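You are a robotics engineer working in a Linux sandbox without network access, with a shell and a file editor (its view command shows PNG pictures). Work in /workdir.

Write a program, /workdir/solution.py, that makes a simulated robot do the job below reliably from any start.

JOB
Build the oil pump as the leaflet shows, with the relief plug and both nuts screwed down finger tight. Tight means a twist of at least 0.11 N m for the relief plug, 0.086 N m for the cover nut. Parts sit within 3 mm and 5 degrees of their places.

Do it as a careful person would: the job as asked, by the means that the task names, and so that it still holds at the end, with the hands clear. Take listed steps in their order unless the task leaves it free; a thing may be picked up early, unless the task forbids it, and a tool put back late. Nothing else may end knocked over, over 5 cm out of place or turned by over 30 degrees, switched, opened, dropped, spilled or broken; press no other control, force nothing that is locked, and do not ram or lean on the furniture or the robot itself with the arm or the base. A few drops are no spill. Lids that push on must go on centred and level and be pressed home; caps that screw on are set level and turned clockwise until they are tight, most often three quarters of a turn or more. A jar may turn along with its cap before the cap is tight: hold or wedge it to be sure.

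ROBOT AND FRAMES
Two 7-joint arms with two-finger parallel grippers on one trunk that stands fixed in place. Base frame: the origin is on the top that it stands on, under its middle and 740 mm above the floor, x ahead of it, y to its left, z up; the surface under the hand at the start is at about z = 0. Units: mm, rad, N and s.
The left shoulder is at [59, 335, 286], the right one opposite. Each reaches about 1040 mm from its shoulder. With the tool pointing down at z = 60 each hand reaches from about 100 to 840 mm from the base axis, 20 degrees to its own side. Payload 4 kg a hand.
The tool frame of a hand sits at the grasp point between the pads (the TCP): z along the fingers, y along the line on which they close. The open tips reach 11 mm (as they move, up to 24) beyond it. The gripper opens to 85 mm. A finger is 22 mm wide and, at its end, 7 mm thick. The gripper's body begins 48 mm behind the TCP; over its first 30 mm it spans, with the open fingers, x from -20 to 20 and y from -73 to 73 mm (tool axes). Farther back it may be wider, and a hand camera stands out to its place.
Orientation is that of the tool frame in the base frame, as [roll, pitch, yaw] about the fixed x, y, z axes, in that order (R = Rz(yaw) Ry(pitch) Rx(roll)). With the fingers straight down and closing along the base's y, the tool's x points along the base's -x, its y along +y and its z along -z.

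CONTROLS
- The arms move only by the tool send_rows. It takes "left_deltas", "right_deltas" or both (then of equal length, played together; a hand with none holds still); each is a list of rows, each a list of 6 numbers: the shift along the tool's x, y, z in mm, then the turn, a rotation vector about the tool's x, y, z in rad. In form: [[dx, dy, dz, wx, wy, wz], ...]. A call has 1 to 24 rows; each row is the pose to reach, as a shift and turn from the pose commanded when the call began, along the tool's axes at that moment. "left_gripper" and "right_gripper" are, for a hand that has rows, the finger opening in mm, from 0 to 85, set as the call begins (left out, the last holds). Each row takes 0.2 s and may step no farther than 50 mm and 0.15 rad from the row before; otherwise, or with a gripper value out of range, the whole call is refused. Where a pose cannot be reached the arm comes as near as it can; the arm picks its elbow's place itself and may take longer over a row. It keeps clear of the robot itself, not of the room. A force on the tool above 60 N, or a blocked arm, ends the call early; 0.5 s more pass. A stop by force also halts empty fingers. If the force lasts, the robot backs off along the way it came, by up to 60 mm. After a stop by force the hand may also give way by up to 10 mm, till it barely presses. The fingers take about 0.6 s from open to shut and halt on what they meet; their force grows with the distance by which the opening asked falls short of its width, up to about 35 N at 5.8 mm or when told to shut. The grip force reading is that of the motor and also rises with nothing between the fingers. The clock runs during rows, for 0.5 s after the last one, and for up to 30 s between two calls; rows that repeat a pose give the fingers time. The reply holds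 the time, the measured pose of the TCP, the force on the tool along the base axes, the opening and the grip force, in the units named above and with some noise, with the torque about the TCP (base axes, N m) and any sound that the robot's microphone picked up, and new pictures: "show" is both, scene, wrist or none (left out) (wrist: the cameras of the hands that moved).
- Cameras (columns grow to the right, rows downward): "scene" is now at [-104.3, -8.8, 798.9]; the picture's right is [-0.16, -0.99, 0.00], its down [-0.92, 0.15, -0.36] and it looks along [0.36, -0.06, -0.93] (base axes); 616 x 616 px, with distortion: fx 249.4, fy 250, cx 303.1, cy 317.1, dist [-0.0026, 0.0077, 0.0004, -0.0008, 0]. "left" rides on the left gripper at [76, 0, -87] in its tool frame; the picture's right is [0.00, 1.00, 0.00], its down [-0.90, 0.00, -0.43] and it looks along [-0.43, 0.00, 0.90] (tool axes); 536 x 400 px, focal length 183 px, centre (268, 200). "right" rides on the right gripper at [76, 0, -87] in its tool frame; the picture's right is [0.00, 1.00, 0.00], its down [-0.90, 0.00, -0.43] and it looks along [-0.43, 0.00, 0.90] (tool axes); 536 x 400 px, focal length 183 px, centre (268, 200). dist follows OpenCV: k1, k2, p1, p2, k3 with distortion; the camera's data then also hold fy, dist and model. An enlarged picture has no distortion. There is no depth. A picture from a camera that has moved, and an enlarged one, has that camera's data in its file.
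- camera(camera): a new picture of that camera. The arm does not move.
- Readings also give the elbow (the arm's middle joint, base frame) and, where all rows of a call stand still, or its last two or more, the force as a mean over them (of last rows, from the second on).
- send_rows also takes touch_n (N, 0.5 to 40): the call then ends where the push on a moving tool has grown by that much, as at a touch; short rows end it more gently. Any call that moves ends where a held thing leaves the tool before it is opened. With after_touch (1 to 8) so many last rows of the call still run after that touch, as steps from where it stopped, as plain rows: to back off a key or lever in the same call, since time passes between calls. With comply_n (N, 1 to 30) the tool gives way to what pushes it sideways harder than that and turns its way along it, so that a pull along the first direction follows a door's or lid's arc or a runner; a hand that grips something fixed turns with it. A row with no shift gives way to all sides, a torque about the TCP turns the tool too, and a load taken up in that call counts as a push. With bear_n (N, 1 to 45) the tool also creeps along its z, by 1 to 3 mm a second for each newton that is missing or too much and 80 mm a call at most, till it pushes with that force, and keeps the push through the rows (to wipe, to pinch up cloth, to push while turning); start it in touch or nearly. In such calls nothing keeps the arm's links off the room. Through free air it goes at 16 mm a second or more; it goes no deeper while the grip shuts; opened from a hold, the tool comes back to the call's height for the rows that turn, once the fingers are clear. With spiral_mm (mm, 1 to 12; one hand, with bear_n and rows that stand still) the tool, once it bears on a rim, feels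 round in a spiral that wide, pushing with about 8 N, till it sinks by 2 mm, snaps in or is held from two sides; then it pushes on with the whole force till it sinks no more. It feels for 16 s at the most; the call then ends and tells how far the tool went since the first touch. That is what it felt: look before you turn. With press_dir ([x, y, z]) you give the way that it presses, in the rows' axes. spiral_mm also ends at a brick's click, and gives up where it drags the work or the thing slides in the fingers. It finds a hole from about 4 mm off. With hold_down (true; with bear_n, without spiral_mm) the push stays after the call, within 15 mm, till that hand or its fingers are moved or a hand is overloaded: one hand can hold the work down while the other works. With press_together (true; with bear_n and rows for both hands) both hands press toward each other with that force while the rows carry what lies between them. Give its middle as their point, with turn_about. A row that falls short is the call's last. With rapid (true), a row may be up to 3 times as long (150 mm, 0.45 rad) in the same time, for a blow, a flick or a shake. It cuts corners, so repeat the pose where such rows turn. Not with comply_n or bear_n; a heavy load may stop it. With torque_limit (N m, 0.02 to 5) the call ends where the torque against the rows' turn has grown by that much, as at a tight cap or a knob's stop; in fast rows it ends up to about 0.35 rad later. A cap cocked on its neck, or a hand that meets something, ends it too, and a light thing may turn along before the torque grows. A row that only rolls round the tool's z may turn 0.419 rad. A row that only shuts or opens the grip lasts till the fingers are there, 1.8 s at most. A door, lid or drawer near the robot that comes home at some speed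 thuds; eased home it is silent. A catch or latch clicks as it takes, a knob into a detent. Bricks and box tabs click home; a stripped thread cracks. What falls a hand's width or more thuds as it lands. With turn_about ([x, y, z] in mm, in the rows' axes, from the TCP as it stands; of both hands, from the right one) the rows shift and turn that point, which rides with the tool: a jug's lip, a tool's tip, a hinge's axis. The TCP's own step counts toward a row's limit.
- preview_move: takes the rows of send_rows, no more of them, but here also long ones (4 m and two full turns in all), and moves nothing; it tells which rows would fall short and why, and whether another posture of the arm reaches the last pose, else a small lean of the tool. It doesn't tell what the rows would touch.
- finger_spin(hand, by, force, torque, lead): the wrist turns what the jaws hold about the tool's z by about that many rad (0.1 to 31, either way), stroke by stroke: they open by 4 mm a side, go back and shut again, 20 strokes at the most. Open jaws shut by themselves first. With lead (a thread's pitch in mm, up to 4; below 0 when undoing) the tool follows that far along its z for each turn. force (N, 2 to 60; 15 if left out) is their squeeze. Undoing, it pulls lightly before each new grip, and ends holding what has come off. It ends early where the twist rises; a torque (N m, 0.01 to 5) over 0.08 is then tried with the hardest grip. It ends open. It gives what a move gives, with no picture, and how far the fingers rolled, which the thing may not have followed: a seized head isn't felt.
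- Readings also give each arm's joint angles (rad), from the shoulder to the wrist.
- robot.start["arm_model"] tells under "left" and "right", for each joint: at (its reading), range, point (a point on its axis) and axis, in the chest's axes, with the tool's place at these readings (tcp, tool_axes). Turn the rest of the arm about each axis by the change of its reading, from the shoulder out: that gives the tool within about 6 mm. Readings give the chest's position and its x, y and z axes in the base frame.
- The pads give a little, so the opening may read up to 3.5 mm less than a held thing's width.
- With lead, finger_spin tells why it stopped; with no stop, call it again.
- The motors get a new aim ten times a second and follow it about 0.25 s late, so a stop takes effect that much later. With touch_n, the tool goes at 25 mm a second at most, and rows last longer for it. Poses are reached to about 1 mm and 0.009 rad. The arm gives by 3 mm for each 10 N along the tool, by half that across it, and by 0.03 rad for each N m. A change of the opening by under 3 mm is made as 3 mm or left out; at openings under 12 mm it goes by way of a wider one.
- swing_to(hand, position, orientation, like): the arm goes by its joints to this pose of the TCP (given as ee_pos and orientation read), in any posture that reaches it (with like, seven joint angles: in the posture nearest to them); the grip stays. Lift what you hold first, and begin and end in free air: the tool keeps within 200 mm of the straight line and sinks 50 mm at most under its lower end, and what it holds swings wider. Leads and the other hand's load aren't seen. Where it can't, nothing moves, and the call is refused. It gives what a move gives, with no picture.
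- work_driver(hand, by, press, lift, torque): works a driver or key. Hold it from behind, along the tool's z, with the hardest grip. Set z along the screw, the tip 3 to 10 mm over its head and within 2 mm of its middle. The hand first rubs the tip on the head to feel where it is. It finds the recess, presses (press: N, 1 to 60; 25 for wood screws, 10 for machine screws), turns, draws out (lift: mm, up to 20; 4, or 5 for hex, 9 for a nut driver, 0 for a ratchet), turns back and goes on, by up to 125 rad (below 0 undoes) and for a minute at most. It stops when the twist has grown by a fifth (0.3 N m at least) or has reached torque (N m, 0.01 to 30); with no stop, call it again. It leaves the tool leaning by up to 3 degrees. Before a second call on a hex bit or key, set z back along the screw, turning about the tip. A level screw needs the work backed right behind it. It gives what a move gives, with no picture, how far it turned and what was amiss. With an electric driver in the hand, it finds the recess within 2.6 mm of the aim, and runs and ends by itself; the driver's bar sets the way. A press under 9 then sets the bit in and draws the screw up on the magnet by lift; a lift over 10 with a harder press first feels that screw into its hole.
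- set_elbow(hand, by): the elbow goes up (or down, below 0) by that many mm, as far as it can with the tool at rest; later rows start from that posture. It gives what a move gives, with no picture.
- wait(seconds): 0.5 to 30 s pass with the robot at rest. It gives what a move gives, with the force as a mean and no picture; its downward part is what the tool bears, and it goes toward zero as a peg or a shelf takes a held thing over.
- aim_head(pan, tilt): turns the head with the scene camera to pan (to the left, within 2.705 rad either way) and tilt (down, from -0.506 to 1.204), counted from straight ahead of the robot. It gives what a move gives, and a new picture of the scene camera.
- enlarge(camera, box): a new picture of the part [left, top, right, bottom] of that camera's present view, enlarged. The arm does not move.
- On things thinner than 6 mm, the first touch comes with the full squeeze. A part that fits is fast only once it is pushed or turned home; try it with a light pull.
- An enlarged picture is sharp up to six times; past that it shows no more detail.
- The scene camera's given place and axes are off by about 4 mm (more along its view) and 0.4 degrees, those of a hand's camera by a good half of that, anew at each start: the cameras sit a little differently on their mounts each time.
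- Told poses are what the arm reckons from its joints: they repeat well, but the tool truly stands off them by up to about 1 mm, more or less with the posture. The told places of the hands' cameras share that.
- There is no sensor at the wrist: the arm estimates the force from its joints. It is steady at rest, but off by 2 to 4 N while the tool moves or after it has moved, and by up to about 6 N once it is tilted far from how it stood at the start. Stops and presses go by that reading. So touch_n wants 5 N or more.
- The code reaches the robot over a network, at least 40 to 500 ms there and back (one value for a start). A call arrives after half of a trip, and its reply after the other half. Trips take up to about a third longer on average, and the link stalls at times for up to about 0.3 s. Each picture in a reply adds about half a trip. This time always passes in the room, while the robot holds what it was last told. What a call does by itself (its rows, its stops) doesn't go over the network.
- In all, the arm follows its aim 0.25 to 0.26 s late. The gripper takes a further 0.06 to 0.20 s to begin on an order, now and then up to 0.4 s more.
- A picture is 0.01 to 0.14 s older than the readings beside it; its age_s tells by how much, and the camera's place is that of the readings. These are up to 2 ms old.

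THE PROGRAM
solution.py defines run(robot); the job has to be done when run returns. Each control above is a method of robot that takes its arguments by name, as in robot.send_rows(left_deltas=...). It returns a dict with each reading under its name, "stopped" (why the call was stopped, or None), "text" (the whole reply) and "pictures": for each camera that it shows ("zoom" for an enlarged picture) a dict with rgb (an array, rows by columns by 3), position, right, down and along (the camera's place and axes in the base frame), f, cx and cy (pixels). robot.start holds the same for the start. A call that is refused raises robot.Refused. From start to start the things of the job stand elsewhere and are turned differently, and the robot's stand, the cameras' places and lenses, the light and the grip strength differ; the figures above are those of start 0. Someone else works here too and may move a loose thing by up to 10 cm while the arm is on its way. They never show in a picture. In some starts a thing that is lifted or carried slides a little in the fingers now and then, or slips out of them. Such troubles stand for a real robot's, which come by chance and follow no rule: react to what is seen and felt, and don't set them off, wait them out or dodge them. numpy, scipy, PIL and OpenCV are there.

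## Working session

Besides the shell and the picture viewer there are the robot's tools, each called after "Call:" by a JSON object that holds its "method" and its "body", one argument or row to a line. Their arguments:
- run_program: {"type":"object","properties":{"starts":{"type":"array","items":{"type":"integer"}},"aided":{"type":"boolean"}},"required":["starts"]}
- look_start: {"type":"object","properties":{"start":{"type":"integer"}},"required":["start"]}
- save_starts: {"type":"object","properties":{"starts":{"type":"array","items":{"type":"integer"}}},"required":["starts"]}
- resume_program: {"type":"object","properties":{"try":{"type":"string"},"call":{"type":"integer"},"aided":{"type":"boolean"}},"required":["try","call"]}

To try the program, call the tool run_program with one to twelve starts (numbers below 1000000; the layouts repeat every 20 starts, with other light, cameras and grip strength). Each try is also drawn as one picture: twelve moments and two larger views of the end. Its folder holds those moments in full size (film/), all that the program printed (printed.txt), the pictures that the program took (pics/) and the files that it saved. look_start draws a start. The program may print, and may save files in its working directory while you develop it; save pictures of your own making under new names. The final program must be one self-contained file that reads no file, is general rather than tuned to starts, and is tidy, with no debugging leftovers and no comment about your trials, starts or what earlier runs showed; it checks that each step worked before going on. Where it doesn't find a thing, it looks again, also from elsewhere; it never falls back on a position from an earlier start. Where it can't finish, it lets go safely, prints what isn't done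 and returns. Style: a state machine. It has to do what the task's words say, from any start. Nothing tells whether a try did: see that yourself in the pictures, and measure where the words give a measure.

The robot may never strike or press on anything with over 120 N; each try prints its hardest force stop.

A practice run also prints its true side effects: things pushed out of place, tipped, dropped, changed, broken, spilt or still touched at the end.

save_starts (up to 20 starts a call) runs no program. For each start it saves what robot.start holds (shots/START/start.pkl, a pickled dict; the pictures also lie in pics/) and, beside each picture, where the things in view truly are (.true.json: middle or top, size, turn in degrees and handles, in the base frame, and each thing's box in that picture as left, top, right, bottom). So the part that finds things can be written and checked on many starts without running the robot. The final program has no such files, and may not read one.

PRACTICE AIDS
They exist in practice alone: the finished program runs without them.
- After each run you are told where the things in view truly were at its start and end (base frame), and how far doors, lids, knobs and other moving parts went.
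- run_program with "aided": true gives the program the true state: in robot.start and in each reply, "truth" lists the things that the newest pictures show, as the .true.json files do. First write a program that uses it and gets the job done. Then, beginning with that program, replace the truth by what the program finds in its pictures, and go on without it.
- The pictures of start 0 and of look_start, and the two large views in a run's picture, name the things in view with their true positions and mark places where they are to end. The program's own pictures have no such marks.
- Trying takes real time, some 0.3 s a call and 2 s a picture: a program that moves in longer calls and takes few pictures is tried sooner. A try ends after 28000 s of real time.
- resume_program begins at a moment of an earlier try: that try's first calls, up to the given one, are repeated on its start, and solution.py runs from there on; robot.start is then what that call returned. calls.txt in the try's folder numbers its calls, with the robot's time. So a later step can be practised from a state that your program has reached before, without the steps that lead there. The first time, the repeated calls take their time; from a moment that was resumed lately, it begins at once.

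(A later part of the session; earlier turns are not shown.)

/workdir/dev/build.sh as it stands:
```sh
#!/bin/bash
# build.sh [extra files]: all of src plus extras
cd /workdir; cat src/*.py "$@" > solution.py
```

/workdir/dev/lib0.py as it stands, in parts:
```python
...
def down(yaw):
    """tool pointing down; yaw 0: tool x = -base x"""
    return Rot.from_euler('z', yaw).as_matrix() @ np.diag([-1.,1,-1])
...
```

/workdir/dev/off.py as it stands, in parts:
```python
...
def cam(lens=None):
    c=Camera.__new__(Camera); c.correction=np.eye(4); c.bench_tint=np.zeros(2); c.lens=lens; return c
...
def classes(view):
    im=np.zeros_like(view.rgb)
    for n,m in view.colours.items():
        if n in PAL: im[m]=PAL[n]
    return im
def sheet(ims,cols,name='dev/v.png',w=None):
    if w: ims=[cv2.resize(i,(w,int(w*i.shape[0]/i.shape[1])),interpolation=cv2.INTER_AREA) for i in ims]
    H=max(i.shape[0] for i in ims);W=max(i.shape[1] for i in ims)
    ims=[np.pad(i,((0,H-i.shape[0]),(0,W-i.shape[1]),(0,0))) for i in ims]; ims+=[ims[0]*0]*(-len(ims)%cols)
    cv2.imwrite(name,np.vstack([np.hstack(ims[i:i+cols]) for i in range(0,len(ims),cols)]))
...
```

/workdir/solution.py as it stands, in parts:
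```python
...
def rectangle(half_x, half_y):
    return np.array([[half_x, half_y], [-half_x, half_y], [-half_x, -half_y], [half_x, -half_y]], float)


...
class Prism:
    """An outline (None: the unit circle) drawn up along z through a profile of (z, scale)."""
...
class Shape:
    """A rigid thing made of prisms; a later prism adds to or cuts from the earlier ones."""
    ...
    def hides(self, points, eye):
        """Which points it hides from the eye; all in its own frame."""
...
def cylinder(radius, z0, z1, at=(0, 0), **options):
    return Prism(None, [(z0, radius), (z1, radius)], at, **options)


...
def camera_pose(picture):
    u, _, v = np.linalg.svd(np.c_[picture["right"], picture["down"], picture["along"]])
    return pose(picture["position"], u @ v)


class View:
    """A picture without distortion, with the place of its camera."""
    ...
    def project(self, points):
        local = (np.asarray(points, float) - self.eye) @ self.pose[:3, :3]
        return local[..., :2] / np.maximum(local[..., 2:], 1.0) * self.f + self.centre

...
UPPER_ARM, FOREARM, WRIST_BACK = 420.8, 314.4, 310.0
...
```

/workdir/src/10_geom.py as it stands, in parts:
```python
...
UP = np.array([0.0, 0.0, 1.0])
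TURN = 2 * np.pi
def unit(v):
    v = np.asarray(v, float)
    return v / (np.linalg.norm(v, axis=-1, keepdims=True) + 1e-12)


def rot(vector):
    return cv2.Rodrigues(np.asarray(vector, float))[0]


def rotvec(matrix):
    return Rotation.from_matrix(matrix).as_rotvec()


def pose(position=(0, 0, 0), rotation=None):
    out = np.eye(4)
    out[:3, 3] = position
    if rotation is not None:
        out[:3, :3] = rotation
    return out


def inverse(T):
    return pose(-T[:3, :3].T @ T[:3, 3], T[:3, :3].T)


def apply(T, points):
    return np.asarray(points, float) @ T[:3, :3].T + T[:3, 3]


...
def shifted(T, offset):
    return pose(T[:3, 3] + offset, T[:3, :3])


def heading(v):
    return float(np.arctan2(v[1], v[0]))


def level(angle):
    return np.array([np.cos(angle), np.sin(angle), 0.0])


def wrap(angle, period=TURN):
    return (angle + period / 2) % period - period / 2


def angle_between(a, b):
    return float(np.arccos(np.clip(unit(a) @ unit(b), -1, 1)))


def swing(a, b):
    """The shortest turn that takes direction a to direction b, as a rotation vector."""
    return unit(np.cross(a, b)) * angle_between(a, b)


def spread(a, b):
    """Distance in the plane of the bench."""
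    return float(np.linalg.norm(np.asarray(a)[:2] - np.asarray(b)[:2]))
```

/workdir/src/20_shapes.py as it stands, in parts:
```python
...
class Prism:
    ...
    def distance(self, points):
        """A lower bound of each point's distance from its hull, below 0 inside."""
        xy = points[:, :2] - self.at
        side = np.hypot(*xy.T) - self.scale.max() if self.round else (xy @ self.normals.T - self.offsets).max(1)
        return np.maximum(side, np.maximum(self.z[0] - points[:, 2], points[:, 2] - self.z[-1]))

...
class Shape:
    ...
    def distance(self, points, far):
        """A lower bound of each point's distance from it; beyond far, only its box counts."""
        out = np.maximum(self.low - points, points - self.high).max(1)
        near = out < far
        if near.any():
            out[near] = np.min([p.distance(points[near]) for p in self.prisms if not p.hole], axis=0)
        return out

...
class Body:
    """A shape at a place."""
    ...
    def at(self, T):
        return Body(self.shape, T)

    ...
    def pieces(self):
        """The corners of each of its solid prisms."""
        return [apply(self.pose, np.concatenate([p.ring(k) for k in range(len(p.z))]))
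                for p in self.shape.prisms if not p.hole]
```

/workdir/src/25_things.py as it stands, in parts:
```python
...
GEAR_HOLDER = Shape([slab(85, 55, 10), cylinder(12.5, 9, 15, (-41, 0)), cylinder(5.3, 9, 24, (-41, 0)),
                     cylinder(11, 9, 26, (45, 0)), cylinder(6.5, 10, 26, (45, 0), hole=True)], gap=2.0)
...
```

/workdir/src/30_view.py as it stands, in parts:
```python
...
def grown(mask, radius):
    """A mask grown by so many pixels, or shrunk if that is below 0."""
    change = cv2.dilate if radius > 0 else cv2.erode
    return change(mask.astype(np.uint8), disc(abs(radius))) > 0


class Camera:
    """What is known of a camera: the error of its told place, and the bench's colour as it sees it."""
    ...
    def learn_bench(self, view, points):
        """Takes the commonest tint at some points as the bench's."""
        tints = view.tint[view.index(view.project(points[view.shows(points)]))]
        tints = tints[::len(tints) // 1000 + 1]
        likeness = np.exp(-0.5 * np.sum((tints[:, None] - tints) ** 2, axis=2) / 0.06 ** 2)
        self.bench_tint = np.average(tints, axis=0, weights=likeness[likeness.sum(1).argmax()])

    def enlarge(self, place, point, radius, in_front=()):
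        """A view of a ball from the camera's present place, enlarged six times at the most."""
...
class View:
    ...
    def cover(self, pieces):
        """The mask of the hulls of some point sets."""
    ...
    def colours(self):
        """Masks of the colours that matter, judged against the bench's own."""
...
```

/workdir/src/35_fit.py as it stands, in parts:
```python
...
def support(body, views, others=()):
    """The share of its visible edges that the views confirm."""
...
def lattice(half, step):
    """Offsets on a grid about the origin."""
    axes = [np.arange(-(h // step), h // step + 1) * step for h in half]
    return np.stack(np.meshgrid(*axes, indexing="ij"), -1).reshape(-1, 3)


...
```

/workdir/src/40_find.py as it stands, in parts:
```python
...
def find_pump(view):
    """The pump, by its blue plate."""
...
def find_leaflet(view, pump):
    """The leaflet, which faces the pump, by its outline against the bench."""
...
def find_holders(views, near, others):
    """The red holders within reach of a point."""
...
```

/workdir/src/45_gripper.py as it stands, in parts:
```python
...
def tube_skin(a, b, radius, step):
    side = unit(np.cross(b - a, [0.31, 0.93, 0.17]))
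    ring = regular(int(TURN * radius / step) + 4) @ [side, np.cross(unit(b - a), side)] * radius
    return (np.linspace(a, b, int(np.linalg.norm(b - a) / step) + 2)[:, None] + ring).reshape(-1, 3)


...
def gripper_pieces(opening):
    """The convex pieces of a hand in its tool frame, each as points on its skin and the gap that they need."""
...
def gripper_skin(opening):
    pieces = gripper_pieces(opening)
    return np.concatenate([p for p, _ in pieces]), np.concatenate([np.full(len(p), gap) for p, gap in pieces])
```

View /workdir/dev/v.png

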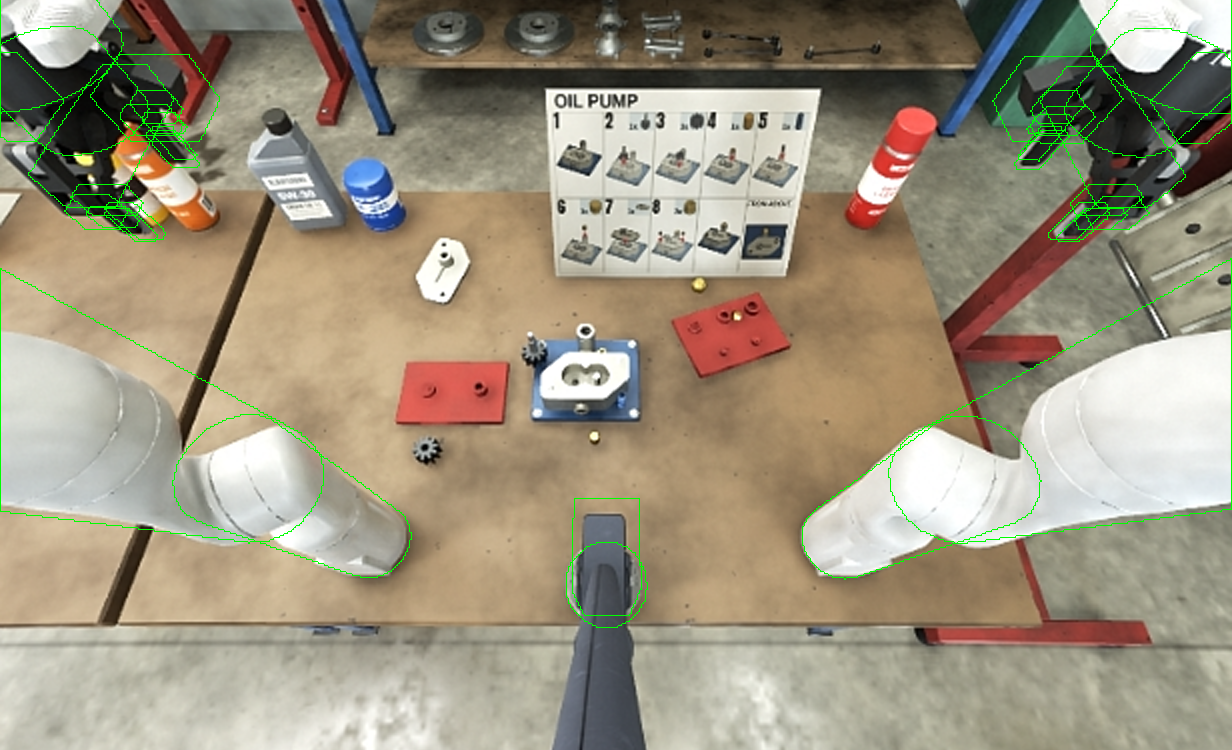

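```bash
cd /workdir && cat > src/48_bench.py <<'E'
# ----------------------------------------------------------------------------- what is on the bench

TALLEST = 245.0  # no unknown thing on the bench is taken to be taller than this
CELL = 5.0
COLUMN = Shape([cylinder(50, 0, 340)], gap=20.0)
POST = Shape([cylinder(53, 0, 25), Prism(rectangle(38, 26), [(0, 1), (800, 1)])], gap=20.0)


class Bench:
    """The things that have been found, and a map of where the bare bench has been seen."""

    def __init__(self, shoulders):
        self.robot = [Body(POST, np.eye(4))] + [Body(COLUMN, pose(s * [1, 1, 0])) for s in shoulders]
        self.pump = self.leaflet = None
        self.holders, self.parts = [], []
        self.cells = (lattice((700, 1000, 0), CELL) + [400, 0, 0]).reshape(281, 401, 3)
        self.bare = np.zeros(self.cells.shape[:2], bool)
        self.unknown = ~self.bare

    def things(self, without=None):
        return [body for body in (self.pump, self.leaflet, *self.holders, *self.parts) if body and body is not without]

    def index(self, points):
        cells = np.clip(np.rint((points - self.cells[0, 0])[..., :2] / CELL), 0, np.array(self.bare.shape) - 1)
        return cells[..., 0].astype(int), cells[..., 1].astype(int)

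    def take_in(self, view):
        """Updates the maps from a view. Unknown are big patches that are neither bare nor a known thing."""
        pixels = view.index(view.project(self.cells))
        shown = view.clear[pixels]
        self.bare[shown] = view.colours["bench"][pixels][shown]
        low = [piece for body in self.things(self.leaflet) for piece in body.pieces()]
        if self.leaflet:
            low.append(self.leaflet.pieces()[0] * [1, 1, 0])
        self.unknown &= ~(self.bare | grown(view.cover(low)[pixels] & shown, 3))
        _, labels, stats, _ = cv2.connectedComponentsWithStats(grown(grown(self.unknown, -3), 3).astype(np.uint8))
        self.unknown &= (labels > 0) & (stats[labels, cv2.CC_STAT_AREA] * CELL ** 2 > 11000)

    def room(self, points, gaps=0.0, without=None, far=25.0):
        """The least free distance between some points and anything known, as far as it is under far."""
        gaps = np.broadcast_to(gaps, len(points))
        least = min(far, (points[:, 2] - gaps).min())
        for body in self.things(without) + self.robot:
            extra = 5.0 if body is self.leaflet or body in self.robot else 0.0
            near = np.sum((points - body.middle) ** 2, axis=1) < (body.shape.radius + far + 15) ** 2
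            if near.any():
                least = min(least, (body.distance(points[near], far + 15) - gaps[near]).min() - extra)
        return float(least)

    def risk(self, points):
        """The share of some points that lie where an unknown thing may stand."""
        return float(np.mean(self.unknown[self.index(points)] & (points[:, 2] < TALLEST)))


E
cat > src/50_hand.py <<'E'
# ----------------------------------------------------------------------------- arms

SPAN = (256.0, 708.0)  # the distances from shoulder to wrist that the elbow allows
OVER_PARTS = 108.0  # the height at which an empty hand passes over any part


class Trouble(Exception):
    """Something did not go as planned."""


def downward(yaw):
    """The tool's axes with the fingers down and the camera on the side that yaw points to."""
    return np.c_[level(yaw), -level(yaw + np.pi / 2), -UP]


def between(A, B, count, extra_roll=0.0):
    """Poses from A to B, without A: a straight line, the shortest lean and a roll about the tool's z."""
    lean = swing(A[:3, 2], B[:3, 2])
    roll = heading((rot(lean) @ A[:3, :3]).T @ B[:3, 0]) + extra_roll
    return [pose(A[:3, 3] + s * (B[:3, 3] - A[:3, 3]), rot(s * lean) @ A[:3, :3] @ rot(UP * s * roll))
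            for s in np.arange(1, count + 1) / count]


def apart(A, B):
    """How long the way between two poses is, with a radian counted as 150 mm."""
    turn = np.arccos(np.clip((np.sum(A[:3, :3] * B[:3, :3]) - 1) / 2, -1, 1))
    return float(np.linalg.norm(A[:3, 3] - B[:3, 3]) + 150 * turn)


class Hand:
    """One arm with its gripper and camera. It keeps track of the pose that it was last told."""

    def __init__(self, robot, side):
        self.robot, self.side = robot, side
        self.outward = 1 if side == "left" else -1
        self.read(robot.start)
        self.aim, self.opening = self.at, 85.0
        self.camera = Camera(robot, side)
        self.mount = inverse(self.at) @ camera_pose(self.camera.lens)
        self.calibrated = False
        self.load = None  # what it holds, as a body in the tool's frame
        model = robot.start["arm_model"][side]
        self.shoulder = np.array(robot.start["chest position"]) + model["point"][1]
        self.roll_sign = np.sign(np.array(model["axis"][6]) @ self.at[:3, 2])
        self.roll_zero = self.joints[6] + self.roll_sign * heading(np.array(model["axis"][5]) @ self.at[:3, :3])
        self.parking = pose([220, self.outward * 560, 430], downward(-self.outward * 0.9))

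    def read(self, reply):
        self.reply = reply
        self.at = pose(reply[f"{self.side}_ee_pos"],
                       Rotation.from_euler("xyz", reply[f"{self.side}_orientation"]).as_matrix())
        self.width = reply[f"{self.side}_width"]
        self.force = np.array(reply[f"{self.side}_ft_force"])
        self.joints = np.array(reply[f"{self.side}_joint angles"])
        self.elbow = np.array(reply[f"{self.side}_elbow"])

    def posture(self, T):
        """With the elbow up: the distance from shoulder to wrist, and the wrist's swivel, bend and roll."""
        wrist = T[:3, 3] - WRIST_BACK * T[:3, 2]
        span = np.linalg.norm(wrist - self.shoulder)
        line = (wrist - self.shoulder) / span
        along = (span ** 2 + UPPER_ARM ** 2 - FOREARM ** 2) / (2 * span)
        rise = np.sqrt(max(UPPER_ARM ** 2 - along ** 2, 1.0))
        forearm = (span - along) * line - rise * unit(UP - line * line[2])
        hinge = cross(forearm, T[:3, 2])
        roll = wrap(self.roll_zero - self.roll_sign * heading(hinge @ T[:3, :3]))
        return span, angle_between(hinge, cross(UP, line)), angle_between(forearm, T[:3, 2]), roll

    def strain(self, T, any_roll=False):
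        """0 for an easy pose, 1 at the limit of the arm's reach or of a joint."""
        span, swivel, bend, roll = self.posture(T)
        aside = spread(T[:3, 3] - WRIST_BACK * T[:3, 2], self.shoulder)
        return max(0.0, 1 - (span - SPAN[0]) / 60, 1 - (SPAN[1] - span) / 60, 1 - (aside - 130) / 60,
                   1 - (2.0 - swivel) / 0.6, 1 - (bend - 0.16) / 0.2, 1 - (1.97 - bend) / 0.2,
                   0.0 if any_roll else 1 - (2.92 - abs(roll)) / 0.3)

    def skin(self, T, opening=None):
        """Points on the hand and its load at a pose, with the gaps that they need."""
        points, gaps = gripper_skin(round(self.opening if opening is None else opening))
        if self.load:
            held = apply(self.load.pose, self.load.shape.points[::3])
            points, gaps = np.concatenate([points, held]), np.r_[gaps, np.zeros(len(held))]
        return apply(T, points), gaps

    def outline(self):
        """The convex pieces of the whole arm, where it is now."""
        wrist = self.at[:3, 3] - WRIST_BACK * self.at[:3, 2]
        joints = [self.shoulder * [1, 1, 0], self.shoulder, self.elbow, wrist]
        return ([tube_skin(a - 30 * unit(b - a), b + 30 * unit(b - a), 54, 30) for a, b in zip(joints, joints[1:])]
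                + [apply(self.at, points) for points, _ in gripper_pieces(round(self.width))])

    def path(self, A, B, stride=45.0):
        """The poses of the rows from A to B, rolling the way round that the wrist allows."""
        rolls = np.unwrap([self.posture(T)[3] for T in [A] + between(A, B, 4)])
        if A is self.aim:
            rolls += TURN * np.round((self.joints[6] - rolls[0]) / TURN)
        extra = -self.roll_sign * TURN * np.round(rolls[-1] / TURN) if abs(rolls[-1]) > np.pi else 0.0
        turn = 20 * np.linalg.norm(rotvec(A[:3, :3].T @ between(A, B, 20, extra)[0][:3, :3]))
        return between(A, B, int(max(np.linalg.norm(B[:3, 3] - A[:3, 3]) / stride, turn / 0.135)) + 1, extra)

    def rows(self, poses):
        steps = [inverse(self.aim) @ T for T in poses]
        return [[float(v) for v in np.r_[S[:3, 3], rotvec(S[:3, :3])]] for S in steps]

    def send(self, poses, opening=None, **options):
        """One call. Returns why it ended early, or None."""
        options[f"{self.side}_deltas"] = self.rows(poses)
        if opening is not None:
            options[f"{self.side}_gripper"] = self.opening = float(np.clip(opening, 0, 85))
        self.read(self.robot.send_rows(**options))
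        ended = self.reply["stopped"] or next((key for key in self.reply if "out of reach" in key), None)
        self.aim = self.at if ended or "bear_n" in options else poses[-1]
        return ended

    def follow(self, poses, opening=None, rest=0, **options):
        poses = list(poses) + [poses[-1]] * rest
        size = int(np.ceil(len(poses) / np.ceil(len(poses) / 22)))
        for first in range(0, len(poses), size):
            ended = self.send(poses[first:first + size], opening, **options)
            if ended:
                return ended
        return None

    def move(self, T, stride=45.0, **options):
        return self.follow(self.path(self.aim, T, stride), **options)

    def set_fingers(self, opening):
        return self.send([self.aim], opening)

    def reaches(self, poses):
        """Whether the arm can go through these poses from where it is."""
        some = [poses[int(k)] for k in np.linspace(0, len(poses) - 1, min(len(poses), 24))]
        return "fall short" not in self.robot.preview_move(**{f"{self.side}_deltas": self.rows(some)})["text"]

    def swing_to(self, T):
        """Goes to a pose by the joints, ending with the elbow up."""
        wrist = T[:3, 3] - WRIST_BACK * T[:3, 2]
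        _, _, bend, roll = self.posture(T)
        like = [-heading(wrist - self.shoulder), -0.1, 0.0, 1.5, 0.0, float(bend), float(roll)]
        angles = Rotation.from_matrix(T[:3, :3]).as_euler("xyz").tolist()
        self.read(self.robot.swing_to(hand=self.side, position=T[:3, 3].tolist(), orientation=angles, like=like))
        self.aim = self.at

    def look(self, point, radius):
        return self.camera.enlarge(self.at @ self.mount, point, radius, self.outline())


# ----------------------------------------------------------------------------- ways through the air

def routes(hand, bench, goal, opening, margin=12.0):
    """Ways to a pose, the shortest first: up, across (maybe by way of an easy pose), and down."""
    start = hand.aim
    opening = hand.opening if opening is None else max(opening, hand.opening)
    ends = [hand.skin(T, opening) for T in (start, goal)]
    strain = max(1.0, hand.strain(start) + 0.05)
    floor = 0.0 if hand.load else min(OVER_PARTS, max(points[:, 2].min() for points, _ in ends) - 1)
    stride = 32.0 if hand.load else 45.0
    legs = {}

    def leg(A, B, upright):
        """The poses of one straight leg and its risk; no poses if it can't be used."""
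        if (id(A), id(B)) not in legs:
            poses, risk = [] if A is B else hand.path(A, B, stride), 0.0
            if any(hand.strain(T) > strain for T in poses):
                poses = None
            for T in [] if upright or not poses else between(A, poses[0], 1) + [
                    P for a, b in zip(poses, poses[1:]) for P in between(a, b, 2)] + [A]:
                points, gaps = hand.skin(T, opening)
                risk = max(risk, bench.risk(points))
                if points[:, 2].min() < floor or bench.room(points, gaps) < margin:
                    poses = None
                    break
            legs[id(A), id(B)] = poses, risk
        return legs[id(A), id(B)]

    rises, falls = ([T] + [shifted(T, UP * z) for z in (25, 50, 80, 120, 180, 250, 330)] for T in (start, goal))
    toward = heading(bench.pump.middle - hand.shoulder)
    hubs = [None] + [pose(hand.shoulder * [1, 1, 0] + 420 * level(toward + turn) + UP * z, downward(toward + turn))
                     for z in (170, 270, 370) for turn in (0, hand.outward * 0.7, hand.outward * 1.5)]
    ways = [[start, a] + [hub] * (hub is not None) + [b, goal] for a in rises for b in falls for hub in hubs]
    ways.sort(key=lambda way: sum(map(apart, way, way[1:])))
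    for allowed in (max(bench.risk(points) for points, _ in ends), 1.0):
        for way in ways:
            poses = []
            for k in (0, len(way) - 2, *range(1, len(way) - 2)):
                part, risk = leg(way[k], way[k + 1], k in (0, len(way) - 2))
                if part is None or risk > allowed:
                    break
                poses.append((k, part + part[-1:]))
            else:
                yield [T for _, part in sorted(poses, key=lambda entry: entry[0]) for T in part] or [goal]


def travel(hand, bench, goal, opening=None, then=()):
    """Takes a hand to a pose. False if there is no way there, or on through the poses of then."""
    for poses in itertools.islice(routes(hand, bench, goal, opening), 0, 12, 5):
        if hand.reaches(poses + list(then)):
            ended = hand.follow(poses, opening, rest=2)
            if ended:
                raise Trouble(f"the {hand.side} hand was stopped on its way: {ended}")
            return True
    return False


def viewpoints(hand, bench, point, earlier=(), distance=135.0, without=None):
    """Poses from which a hand's camera sees a point well and from another side than earlier, the best first."""
    ball = point + lattice((8, 8, 8), 8) + UP * max(0.0, 9 - point[2])
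    leans = [np.zeros(3)] + [size * level(k * TURN / 6) for size in (0.35, 0.7) for k in range(6)]
    sides = [unit(view.eye - point) for view in earlier]
    options = []
    for lean, yaw, ahead, farther in itertools.product(leans, np.arange(12) * TURN / 12, (-45, 0, 50), (0, 60, 150)):
        axes = rot(lean) @ downward(yaw)
        T = pose(point - axes @ [ahead, 0, distance + farther], axes)
        side = unit(apply(T, hand.mount[:3, 3]) - point)
        sameness = sum(max(0.0, 0.65 - angle_between(side, other)) for other in sides)
        cost = (5 * sameness + 1.5 * abs(np.arccos(side[2]) - 0.45) + 1.2 * np.linalg.norm(lean) + farther / 150
                + apart(hand.aim, T) / 900)
        options.append((cost, T))
    good = []
    for cost, T in sorted(options, key=lambda option: option[0]):
        while good and good[0][0] <= cost:
            yield good.pop(0)
        strain = hand.strain(T)
        if strain < 1:
            points, gaps = hand.skin(T, 85)
            if points[:, 2].min() > OVER_PARTS and bench.room(points, gaps) > 14:
                eye = apply(T, hand.mount[:3, 3])
                hidden = np.any([body.hides(ball, eye) for body in bench.things(without) + bench.robot], axis=0)
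                good.append((cost + 0.5 * strain + 4 * hidden.mean() + 12 * bench.risk(points), T))
                good.sort(key=lambda option: option[0])
    yield from good


E
python3 - <<'E'
s=open('src/10_geom.py').read()
s=s.replace('''def rot(vector):''','''def cross(a, b):
    return np.array([a[1] * b[2] - a[2] * b[1], a[2] * b[0] - a[0] * b[2], a[0] * b[1] - a[1] * b[0]])


def rot(vector):''')
s=s.replace('''    return float(np.arccos(np.clip(unit(a) @ unit(b), -1, 1)))''','''    return float(np.arctan2(np.linalg.norm(cross(a, b)), np.dot(a, b)))''').replace("unit(np.cross(a, b)) * angle","unit(cross(a, b)) * angle")
open('src/10_geom.py','w').write(s)
E
cat > dev/c2.py <<'E'
import pickle,time
def run(robot):
    np.set_printoptions(precision=2,suppress=True,linewidth=200)
    H=[Hand(robot,s) for s in('left','right')]; bench=Bench([h.shoulder for h in H]); out={'parts':[],'cal':{}}
    tr={}
    def note(r):
        for t in r.get('truth',[]): tr[(t['name'],tuple(t['centre']))]=t
    note(robot.start)
    for h in H: h.move(pose([*h.at[:2,3],400],h.aim[:3,:3]))
    for h in sorted(H,key=lambda h:-abs(h.at[1,3])): h.swing_to(h.parking)
    scene=Camera(robot,'scene'); r=robot.aim_head(pan=0.0,tilt=1.1); note(r); place=camera_pose(r['pictures']['scene'])
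    me=lambda:[p for h in H for p in h.outline()]+[p for b in bench.robot for p in b.pieces()]
    wide=scene.enlarge(place,np.array([330,0,0.]),800,me()); scene.learn_bench(wide,lattice((150,500,0),10)+[270,0,0])
    bench.pump=find_pump(wide)[1]; bench.leaflet=find_leaflet(wide,bench.pump)[1]
    tiles=[scene.enlarge(place,apply(bench.pump.pose,[x,y,0]),225,me()) for x in(-320,20,360) for y in(-100,220)]
    bench.holders=find_holders(tiles,bench.pump.middle,[bench.pump,bench.leaflet]); bench.take_in(wide)
    pack=lambda v:(v.picture,np.packbits(v.clear),v.camera.name)
    out.update(wide=pack(wide),tiles=[pack(t) for t in tiles],unknown=bench.unknown.copy())
    cur=[None]
    def use(h):
        if cur[0] is h: return
        if cur[0]: print('park',travel(cur[0],bench,cur[0].parking))
        cur[0]=h
        if not h.calibrated:
            r=robot.camera(camera=h.side); note(r); print('mount',(inverse(h.at)@camera_pose(r['pictures'][h.side]))[:3,3],h.mount[:3,3])
            vs=views(h,apply(bench.pump.pose,[0,10,45]),90,4,110)
            h.camera.learn_bench(View(r['pictures'][h.side],h.camera,h.outline()),bench.cells[grown(bench.bare,-4)&(np.linalg.norm(bench.cells-bench.pump.middle,axis=2)<400)])
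            p=fit(bench.pump,vs,(10,6,4),FLAT); p=fit(p,vs,(4,3,2,1),FLAT,camera_doubt=(3,3,3,.006,.006,.006)); p=fit(p,vs,(1,.6,.5),FLAT,camera_doubt=(3,3,3,.006,.006,.006))
            print(h.side,'cal',h.camera.correction[:3,3],np.degrees(rotvec(h.camera.correction[:3,:3])),p.pose[:3,3],np.degrees(heading(p.pose[:3,0])),support(p,vs),[ (fit(p,[v],(1,.5),(3,3,3,1e-4,1e-4,.02)).pose-p.pose)[:3,3] for v in vs],h.camera.bench_tint,scene.bench_tint)
            bench.pump=p; h.calibrated=True; out['cal'][h.side]=dict(views=[pack(v) for v in vs],corr=h.camera.correction,tint=h.camera.bench_tint,pump=p.pose,park=r['pictures'][h.side],mount=h.mount)
    def views(h,P,rad,n,dist=135):
        vs=[]
        for k in range(n):
            t0=time.time()
            for cost,T in itertools.islice(viewpoints(h,bench,P,vs,dist,bench.pump if n==4 else None),6):
                if travel(h,bench,T): break
                print('  no way',cost,T[:3,3],np.array(h.posture(T)))
            else: continue
            vs.append(h.look(P,rad)); print(f'  view {h.side} cost {cost:.1f}',T[:3,3]-P,np.array(h.posture(T)),h.joints[[2,4,5,6]],f'{time.time()-t0:.1f}s',h.reply['clock'])
        return vs
    done=set()
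    for rep in range(2):
        parts=[t for t in tr.values() if t['name'].split()[-1] in('gear','plunger','spring','plug','nut','cover') and tuple(t['centre']) not in done]
        for t in sorted(parts,key=lambda t:t['centre'][1]):
            P=np.array(t['centre'],float); done.add(tuple(t['centre']))
            h=min(H,key=lambda h:next(viewpoints(h,bench,P),(99,))[0]+(0 if h is cur[0] else 1)); use(h)
            print(t['name'],P); vs=views(h,P+[3,-3,0],dict(cover=100,gear=65).get(t['name'].split()[-1],45),3)
            out['parts'].append((t,[pack(v) for v in vs]))
            note(robot.camera(camera=h.side))
    out.update(truth=list(tr.values()),pump=bench.pump.pose,leaf=bench.leaflet.pose,holders=[(b.shape is GEAR_HOLDER,b.pose) for b in bench.holders],scene_tint=scene.bench_tint)
    pickle.dump(out,open('close.pkl','wb'))
E
dev/build.sh dev/c2.py && python3 -c "
import time;t=time.time();exec(open('solution.py').read());print(time.time()-t, len(gripper_skin(40)[0]))"
```

```text
0.4202272891998291 2764
```

Call:
{"method": "run_program", "body": {
  "starts": [15],
  "aided": true
}}

```text
start 15: the program crashed; ended at 15 s after 12 calls; force stops 0; side effects: none; picture: runs/016_start15/film.png
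truly, at the start (base frame, mm): drive gear middle [348.0, 113.0, 55.0], turned 140.0 degrees; idler gear middle [193.0, 271.0, 13.0], turned -149.0 degrees; relief plunger middle [214.0, 15.0, 10.0], turned -145.0 degrees; relief spring middle [273.0, -27.0, 28.0], turned -60.0 degrees; pump cover middle [544.0, 296.0, 14.0], turned 162.0 degrees; relief plug middle [508.0, -169.0, 11.0], turned -99.0 degrees; cover nut middle [437.0, -227.0, 18.0], turned 86.0 degrees; cover nut middle [360.0, 5.0, 18.0], turned 161.0 degrees; leaflet middle [627.0, -119.0, 133.0], turned -90.0 degrees; relief valve holder middle [408.0, -216.0, 11.0], turned -70.0 degrees; pump gear holder middle [295.0, 245.0, 13.0], turned -90.0 degrees; oil filter middle [680.0, 430.0, 55.0], turned -90.0 degrees; engine oil bottle middle [670.0, 550.0, 112.0], turned -82.0 degrees
truly, at the end (base frame, mm): drive gear middle [348.0, 113.0, 55.0], turned 140.0 degrees; idler gear middle [193.0, 271.0, 13.0], turned -149.0 degrees; relief plunger middle [214.0, 15.0, 10.0], turned -145.0 degrees; relief spring middle [273.0, -27.0, 28.0], turned -60.0 degrees; pump cover middle [544.0, 296.0, 14.0], turned 162.0 degrees; relief plug middle [508.0, -169.0, 11.0], turned -99.0 degrees; cover nut middle [437.0, -227.0, 18.0], turned 86.0 degrees
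Traceback (most recent call last):
  File "solution.py", line 1015, in run
    bench.holders=find_holders(tiles,bench.pump.middle,[bench.pump,bench.leaflet]); bench.take_in(wide)
                  ~~~~~~~~~~~~^^^^^^^^^^^^^^^^^^^^^^^^^^^^^^^^^^^^^^^^^^^^^^^^^^^^
  File "solution.py", line 658, in find_holders
    for guess in search(shape, yaws(90), np.r_[middle[:2], shape.middle[2]], lattice((48, 48, 0), 4),
                 ~~~~~~^^^^^^^^^^^^^^^^^^^^^^^^^^^^^^^^^^^^^^^^^^^^^^^^^^^^^^^^^^^^^^^^^^^^^^^^^^^^^^
  File "solution.py", line 585, in search
    points, along = body.edges(view.eye, others)
                    ~~~~~~~~~~^^^^^^^^^^^^^^^^^^
  File "solution.py", line 275, in edges
    shown = ~other.hides(points, eye)
             ^^^^^^^^^^^
AttributeError: 'NoneType' object has no attribute 'hides'
```

```bash
cd /workdir && ls runs/016_start15/pics && cat > dev/hook.py <<'E'
import pickle,time,os
LOG=[]
_enl=Camera.enlarge
def _enlarge(self,place,point,radius,in_front=()):
    v=_enl(self,place,point,radius,in_front); os.makedirs('views',exist_ok=True)
    v.n=len(LOG); LOG.append(v.n)
    pickle.dump(dict(pic={k:x for k,x in v.picture.items() if k!='rgb'},png=cv2.imencode('.png',v.rgb)[1],clear=np.packbits(v.clear),cam=self.name,corr=self.correction,tint=self.bench_tint,point=point,radius=radius),open(f'view{v.n:03d}.pkl','wb'))
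    return v
Camera.enlarge=_enlarge
E
sed -i "s/; os.makedirs('views',exist_ok=True)//" dev/hook.py
python3 - <<'E'
exec(open('dev/off.py').read())
import json
f=sorted(glob.glob('runs/016_start15/pics/*zoom*.png'))[0]; p=json.load(open(f[:-3]+'json')); print(p.keys()); p['rgb']=cv2.imread(f)[...,::-1]
c=cam(); w=View(p,c); c.learn_bench(w,lattice((150,500,0),10)+[270,0,0]); q,pump=find_pump(w); print(q,find_leaflet(w,pump)[0])
sheet([w.rgb[...,::-1],classes(w)],2)
E
```

```text
000_left.json
000_left.png
000_right.json
000_right.png
000_scene.json
000_scene.png
006_scene.json
006_scene.png
007_zoom.json
007_zoom.png
008_zoom.json
008_zoom.png
009_zoom.json
009_zoom.png
010_zoom.json
010_zoom.png
011_zoom.json
011_zoom.png
012_zoom.json
012_zoom.png
013_zoom.json
013_zoom.png
dict_keys(['position', 'right', 'down', 'along', 'f', 'cx', 'cy', 'age_s'])
0.80254948837711 0.5783684212677027
```

View /workdir/dev/v.png

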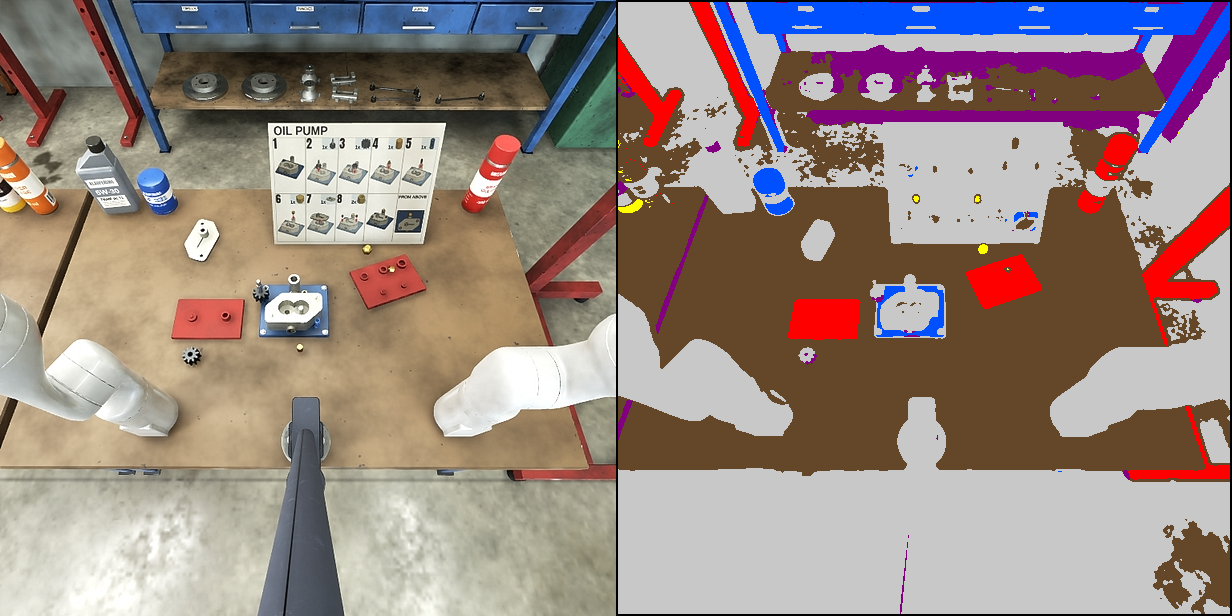

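```bash
cd /workdir && sed -i 's/\[(0, 1), (800, 1)\]/[(0, 1), (330, 1)]/' src/48_bench.py && sed -i 's/like = \[-heading(wrist/like = [-self.outward * heading(wrist/' src/50_hand.py && dev/build.sh dev/c2.py
```

```text
(no output)
```

Call:
{"method": "run_program", "body": {
  "starts": [15],
  "aided": true
}}

```text
start 15: the program ran to its end; ended at 141 s after 162 calls; force stops 0; side effects: none; picture: runs/017_start15/film.png
truly, at the start (base frame, mm): drive gear middle [348.0, 113.0, 55.0], turned 140.0 degrees; idler gear middle [193.0, 271.0, 13.0], turned -149.0 degrees; relief plunger middle [214.0, 15.0, 10.0], turned -145.0 degrees; relief spring middle [273.0, -27.0, 28.0], turned -60.0 degrees; pump cover middle [544.0, 296.0, 14.0], turned 162.0 degrees; relief plug middle [508.0, -169.0, 11.0], turned -99.0 degrees; cover nut middle [437.0, -227.0, 18.0], turned 86.0 degrees; cover nut middle [360.0, 5.0, 18.0], turned 161.0 degrees; leaflet middle [627.0, -119.0, 133.0], turned -90.0 degrees; relief valve holder middle [408.0, -216.0, 11.0], turned -70.0 degrees; pump gear holder middle [295.0, 245.0, 13.0], turned -90.0 degrees; oil filter middle [680.0, 430.0, 55.0], turned -90.0 degrees; engine oil bottle middle [670.0, 550.0, 112.0], turned -82.0 degrees
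truly, at the end (base frame, mm): drive gear middle [348.0, 113.0, 55.0], turned 140.0 degrees; idler gear middle [193.0, 271.0, 13.0], turned -149.0 degrees; relief plunger middle [214.0, 15.0, 10.0], turned -145.0 degrees; relief spring middle [273.0, -27.0, 28.0], turned -60.0 degrees; pump cover middle [544.0, 296.0, 14.0], turned 162.0 degrees; relief plug middle [508.0, -169.0, 11.0], turned -99.0 degrees; cover nut middle [437.0, -227.0, 18.0], turned 86.0 degrees; oil filter middle [680.0, 430.0, 55.0], turned -90.0 degrees; pump gear holder middle [295.0, 245.0, 13.0], turned -90.0 degrees; leaflet middle [627.0, -119.0, 133.0], turned -90.0 degrees; engine oil bottle middle [670.0, 550.0, 112.0], turned -82.0 degrees
]
  no way 1.2802746331761445 [316.09 -53.15 154.82] [446.55   0.37   1.01  -2.45]
  no way 0.9571111639279544 [276. -75. 163.] [386.67   0.     0.8   -2.45]
  no way 1.021198104433707 [276. -30. 163.] [418.3    0.     0.84  -2.53]
  no way 1.0543676687781338 [298.5  -68.97 163.  ] [403.63   0.     0.82  -1.89]
  no way 1.1084645670334234 [276. -30. 163.] [418.3    0.     0.84  -2.  ]
  no way 1.2204088998355294 [301.   -35.62 169.66] [355.22   0.52   0.57  -2.35]
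  no way 1.2802746331761445 [316.09 -53.15 154.82] [446.55   0.37   1.01  -2.45]
cover nut [360.   5.  18.]
  view right cost 1.5 [-38.97  22.5  135.  ] [480.27   0.     0.91   1.68] [-1.02  0.69  1.09  1.06] 3.6s 79.3
  no way 1.8460000528168432 [363. -43. 153.] [456.87   0.     0.87  -2.34]
  no way 1.910086993322596 [363.   2. 153.] [486.9    0.     0.92  -2.41]
  view right cost 1.9 [ 45.   0. 135.] [516.12   0.     0.97  -0.77] [-0.3   0.2   0.98 -0.93] 11.2s 87.7
  view right cost 1.7 [  0. -45. 135.] [456.87   0.     0.87  -2.34] [ 0.08 -0.05  0.86 -2.28] 3.3s 91.8
relief plunger [214.  15.  10.]
  view right cost 0.3 [ 22.5  -38.97 135.  ] [394.94   0.     0.76  -2.09] [-0.08  0.03  0.75 -2.11] 2.0s 94.4
  view right cost 0.4 [ 38.97  22.5  135.  ] [451.51   0.     0.84  -0.56] [-0.45  0.27  0.86 -0.81] 2.9s 98.4
  view right cost 0.6 [-22.5   38.97 135.  ] [442.71   0.     0.83   0.86] [-0.88  0.56  0.94  0.32] 2.9s 102.3
drive gear [348. 113.  55.]
  view right cost 0.3 [-22.5   38.97 135.  ] [593.8    0.     1.19   1.03] [-0.85  0.59  1.31  0.62] 2.2s 105.0
  view right cost 0.4 [ 38.97  22.5  135.  ] [611.32   0.     1.23  -0.43] [-0.47  0.33  1.26 -0.65] 3.1s 108.9
  view right cost 0.4 [ 22.5  -38.97 135.  ] [556.21   0.     1.12  -1.96] [-0.1   0.06  1.1  -2.  ] 3.1s 112.9
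idler gear [193. 271.  13.]
  view right cost 0.3 [ 22.5  -38.97 135.  ] [611.03   0.     1.16  -2.34] [-0.08  0.06  1.14 -2.38] 2.2s 115.9
  view right cost 0.6 [  0.   0. 135.] [642.05   0.     1.25  -0.3 ] [-0.57  0.46  1.29 -0.57] 3.6s 120.7
  view right cost 0.8 [  1.9  -48.9  135.39] [526.39   0.41   0.78   0.87] [-0.76  0.98  1.03  0.46] 5.2s 127.5
pump cover [544. 296.  14.]
  view right cost 1.0 [-15.09 -66.45 126.82] [651.61   0.17   0.92   1.08] [-0.69  0.85  1.04  0.75] 2.4s 131.0
  view right cost 1.2 [  0.   -46.29 126.82] [696.43   0.27   1.17  -0.7 ] [-0.56  0.28  1.15 -0.9 ] 3.7s 135.9
  view right cost 1.9 [  0.   -88.56 111.38] [665.06   0.3    1.04  -2.17] [-0.29 -0.02  1.   -2.3 ] 3.1s 140.3
```

```bash
cd /workdir && head -42 runs/017_start15/printed.txt | cut -c1-330; sed -n 14,40p runs/017_start15/calls.txt | cut -c1-260
```

```text
mount [ 75.26   0.87 -85.5 ] [ 76.    -1.28 -85.8 ]
  view right cost 0.9 [  0.   0. 110.] [480.36   0.     0.91   0.08] [-0.9   0.59  1.04 -0.46] 4.0s 21.9
  view right cost 0.5 [ 38.97 -22.5  110.  ] [485.55   0.     0.92  -1.4 ] [-0.49  0.3   0.94 -1.67] 3.0s 25.9
  no way 0.6323599835201512 [271.9   10.45 155.  ] [443.44   0.     0.85   2.64]
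  no way 0.6402833140328317 [310.88  32.95 155.  ] [480.36   0.     0.91   2.69]
  no way 0.6882570655190718 [265.88  32.95 155.  ] [458.46   0.     0.88   2.08]
  no way 0.7404046954367893 [310.88  32.95 155.  ] [480.36   0.     0.91   2.17]
  no way 0.8336673034712334 [271.9   55.45 155.  ] [479.36   0.     0.91   1.54]
  view right cost 0.9 [-74.65   6.9   94.76] [363.17   0.58   0.46  -2.33] [-0.01  0.58  0.46 -2.34] 16.6s 32.2
  no way 1.1504268388798926 [271.9   55.45 155.  ] [479.36   0.     0.91   1.54]
  view right cost 1.2 [-55.17  20.11 103.33] [383.15   0.51   0.49   0.4 ] [-0.64  0.91  0.65  0.03] 7.3s 39.2
right cal [ 0.93  1.22 -3.88] [ 0.16 -0.17 -0.13] [298.57  28.19  -0.04] -89.73790971387328 0.7615031926458251 [array([-0.07, -0.04,  0.68]), array([ 0.08, -0.13,  0.44]), array([-0.  ,  0.  , -0.02]), array([0., 0., 0.])] [ 0.11 -0.2 ] [ 0.14 -0.25]
cover nut [ 437. -227.   18.]
  view right cost 0.5 [-22.5   38.97 135.  ] [424.36   0.     0.82   1.71] [-0.9   0.53  0.93  1.2 ] 2.3s 42.4
  view right cost 0.4 [ 38.97  22.5  135.  ] [472.59   0.     0.89   0.23] [-0.45  0.27  0.92 -0.01] 3.1s 46.4
  view right cost 0.5 [  0. -45. 135.] [423.66   0.     0.82  -1.73] [ 0.09 -0.04  0.81 -1.67] 3.5s 51.2
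relief plug [ 508. -169.   11.]
  view right cost 0.2 [  0. -45. 135.] [496.43   0.     0.92  -1.83] [ 0.09 -0.06  0.91 -1.76] 1.8s 53.7
  view right cost 0.4 [ 45.   0. 135.] [549.32   0.     1.02  -0.32] [-0.33  0.23  1.03 -0.49] 3.0s 57.6
  view right cost 0.4 [  0.  45. 135.] [525.22   0.     0.97   1.14] [-0.74  0.53  1.06  0.71] 2.8s 61.6
relief spring [273. -27.  28.]
  view right cost 1.0 [-38.97  22.5  135.  ] [417.01   0.     0.84   1.54] [-1.08  0.6   0.98  0.92] 2.8s 65.3
  no way 0.9571111639279544 [276. -75. 163.] [386.67   0.     0.8   -2.45]
  no way 1.021198104433707 [276. -30. 163.] [418.3    0.     0.84  -2.53]
  no way 1.0543676687781338 [298.5  -68.97 163.  ] [403.63   0.     0.82  -1.89]
  no way 1.1084645670334234 [276. -30. 163.] [418.3    0.     0.84  -2.  ]
  no way 1.2204088998355294 [301.   -35.62 169.66] [355.22   0.52   0.57  -2.35]
  no way 1.2802746331761445 [316.09 -53.15 154.82] [446.55   0.37   1.01  -2.45]
  no way 0.9571111639279544 [276. -75. 163.] [386.67   0.     0.8   -2.45]
  no way 1.021198104433707 [276. -30. 163.] [418.3    0.     0.84  -2.53]
  no way 1.0543676687781338 [298.5  -68.97 163.  ] [403.63   0.     0.82  -1.89]
  no way 1.1084645670334234 [276. -30. 163.] [418.3    0.     0.84  -2.  ]
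  no way 1.2204088998355294 [301.   -35.62 169.66] [355.22   0.52   0.57  -2.35]
  no way 1.2802746331761445 [316.09 -53.15 154.82] [446.55   0.37   1.01  -2.45]
cover nut [360.   5.  18.]
  view right cost 1.5 [-38.97  22.5  135.  ] [480.27   0.     0.91   1.68] [-1.02  0.69  1.09  1.06] 3.6s 79.3
  no way 1.8460000528168432 [363. -43. 153.] [456.87   0.     0.87  -2.34]
  no way 1.910086993322596 [363.   2. 153.] [486.9    0.     0.92  -2.41]
  view right cost 1.9 [ 45.   0. 135.] [516.12   0.     0.97  -0.77] [-0.3   0.2   0.98 -0.93] 11.2s 87.7
  view right cost 1.7 [  0. -45. 135.] [456.87   0.     0.87  -2.34] [ 0.08 -0.05  0.86 -2.28] 3.3s 91.8
relief plunger [214.  15.  10.]
  view right cost 0.3 [ 22.5  -38.97 135.  ] [394.94   0.     0.76  -2.09] [-0.08  0.03  0.75 -2.11] 2.0s 94.4
14 16.9 s preview_move
15 21.9 s send_rows
16 22.1 s enlarge
17 22.3 s preview_move
18 25.9 s send_rows
19 26.0 s enlarge
20 26.3 s preview_move
21 26.6 s preview_move
22 26.9 s preview_move
23 27.2 s preview_move
24 27.5 s preview_move
25 27.8 s preview_move
26 28.0 s preview_move
27 28.3 s preview_move
28 28.6 s preview_move
29 28.8 s preview_move
30 29.1 s preview_move
31 29.4 s preview_move
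32 29.6 s preview_move
33 29.8 s preview_move
34 30.0 s preview_move
35 30.2 s preview_move
36 32.2 s send_rows
37 32.4 s enlarge
38 32.6 s preview_move
39 32.9 s preview_move
40 33.1 s preview_move
```

```bash
cd /workdir && python3 - <<'E'
s=open('src/50_hand.py').read()
s=s.replace('''        steps = [inverse(self.aim) @ T for T in poses]
        return [[float(v) for v in np.r_[S[:3, 3], rotvec(S[:3, :3])]] for S in steps]
''','''        rows, turn = [], np.zeros(3)
        for step in inverse(self.aim) @ np.array(poses):
            short = rotvec(step[:3, :3])
            turn = min((short, short - TURN * unit(short)), key=lambda v: np.linalg.norm(v - turn))
            rows.append([float(v) for v in np.r_[step[:3, 3], turn]])
        return rows
''')
open('src/50_hand.py','w').write(s)
s=open('dev/c2.py').read()
s=s.replace("vs.append(h.look(P,rad)); print(","vs.append(h.look(P,rad)); vs[-1].picture['tool']=h.at; m=inverse(h.at)@vs[-1].told; print('   mount',m[:3,3],np.degrees(rotvec(h.mount[:3,:3].T@m[:3,:3]))); print(")
s="""_re=Hand.reaches
def _reaches(self,poses):
    some = [poses[int(k)] for k in np.linspace(0, len(poses) - 1, min(len(poses), 24))]
    t=self.robot.preview_move(**{f"{self.side}_deltas": self.rows(some)})["text"]
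    if 'fall short' in t: print('PREVIEW',t[:400])
    return 'fall short' not in t
Hand.reaches=_reaches
"""+s
open('dev/c2.py','w').write(s)
E
dev/build.sh dev/c2.py
```

```text
(no output)
```

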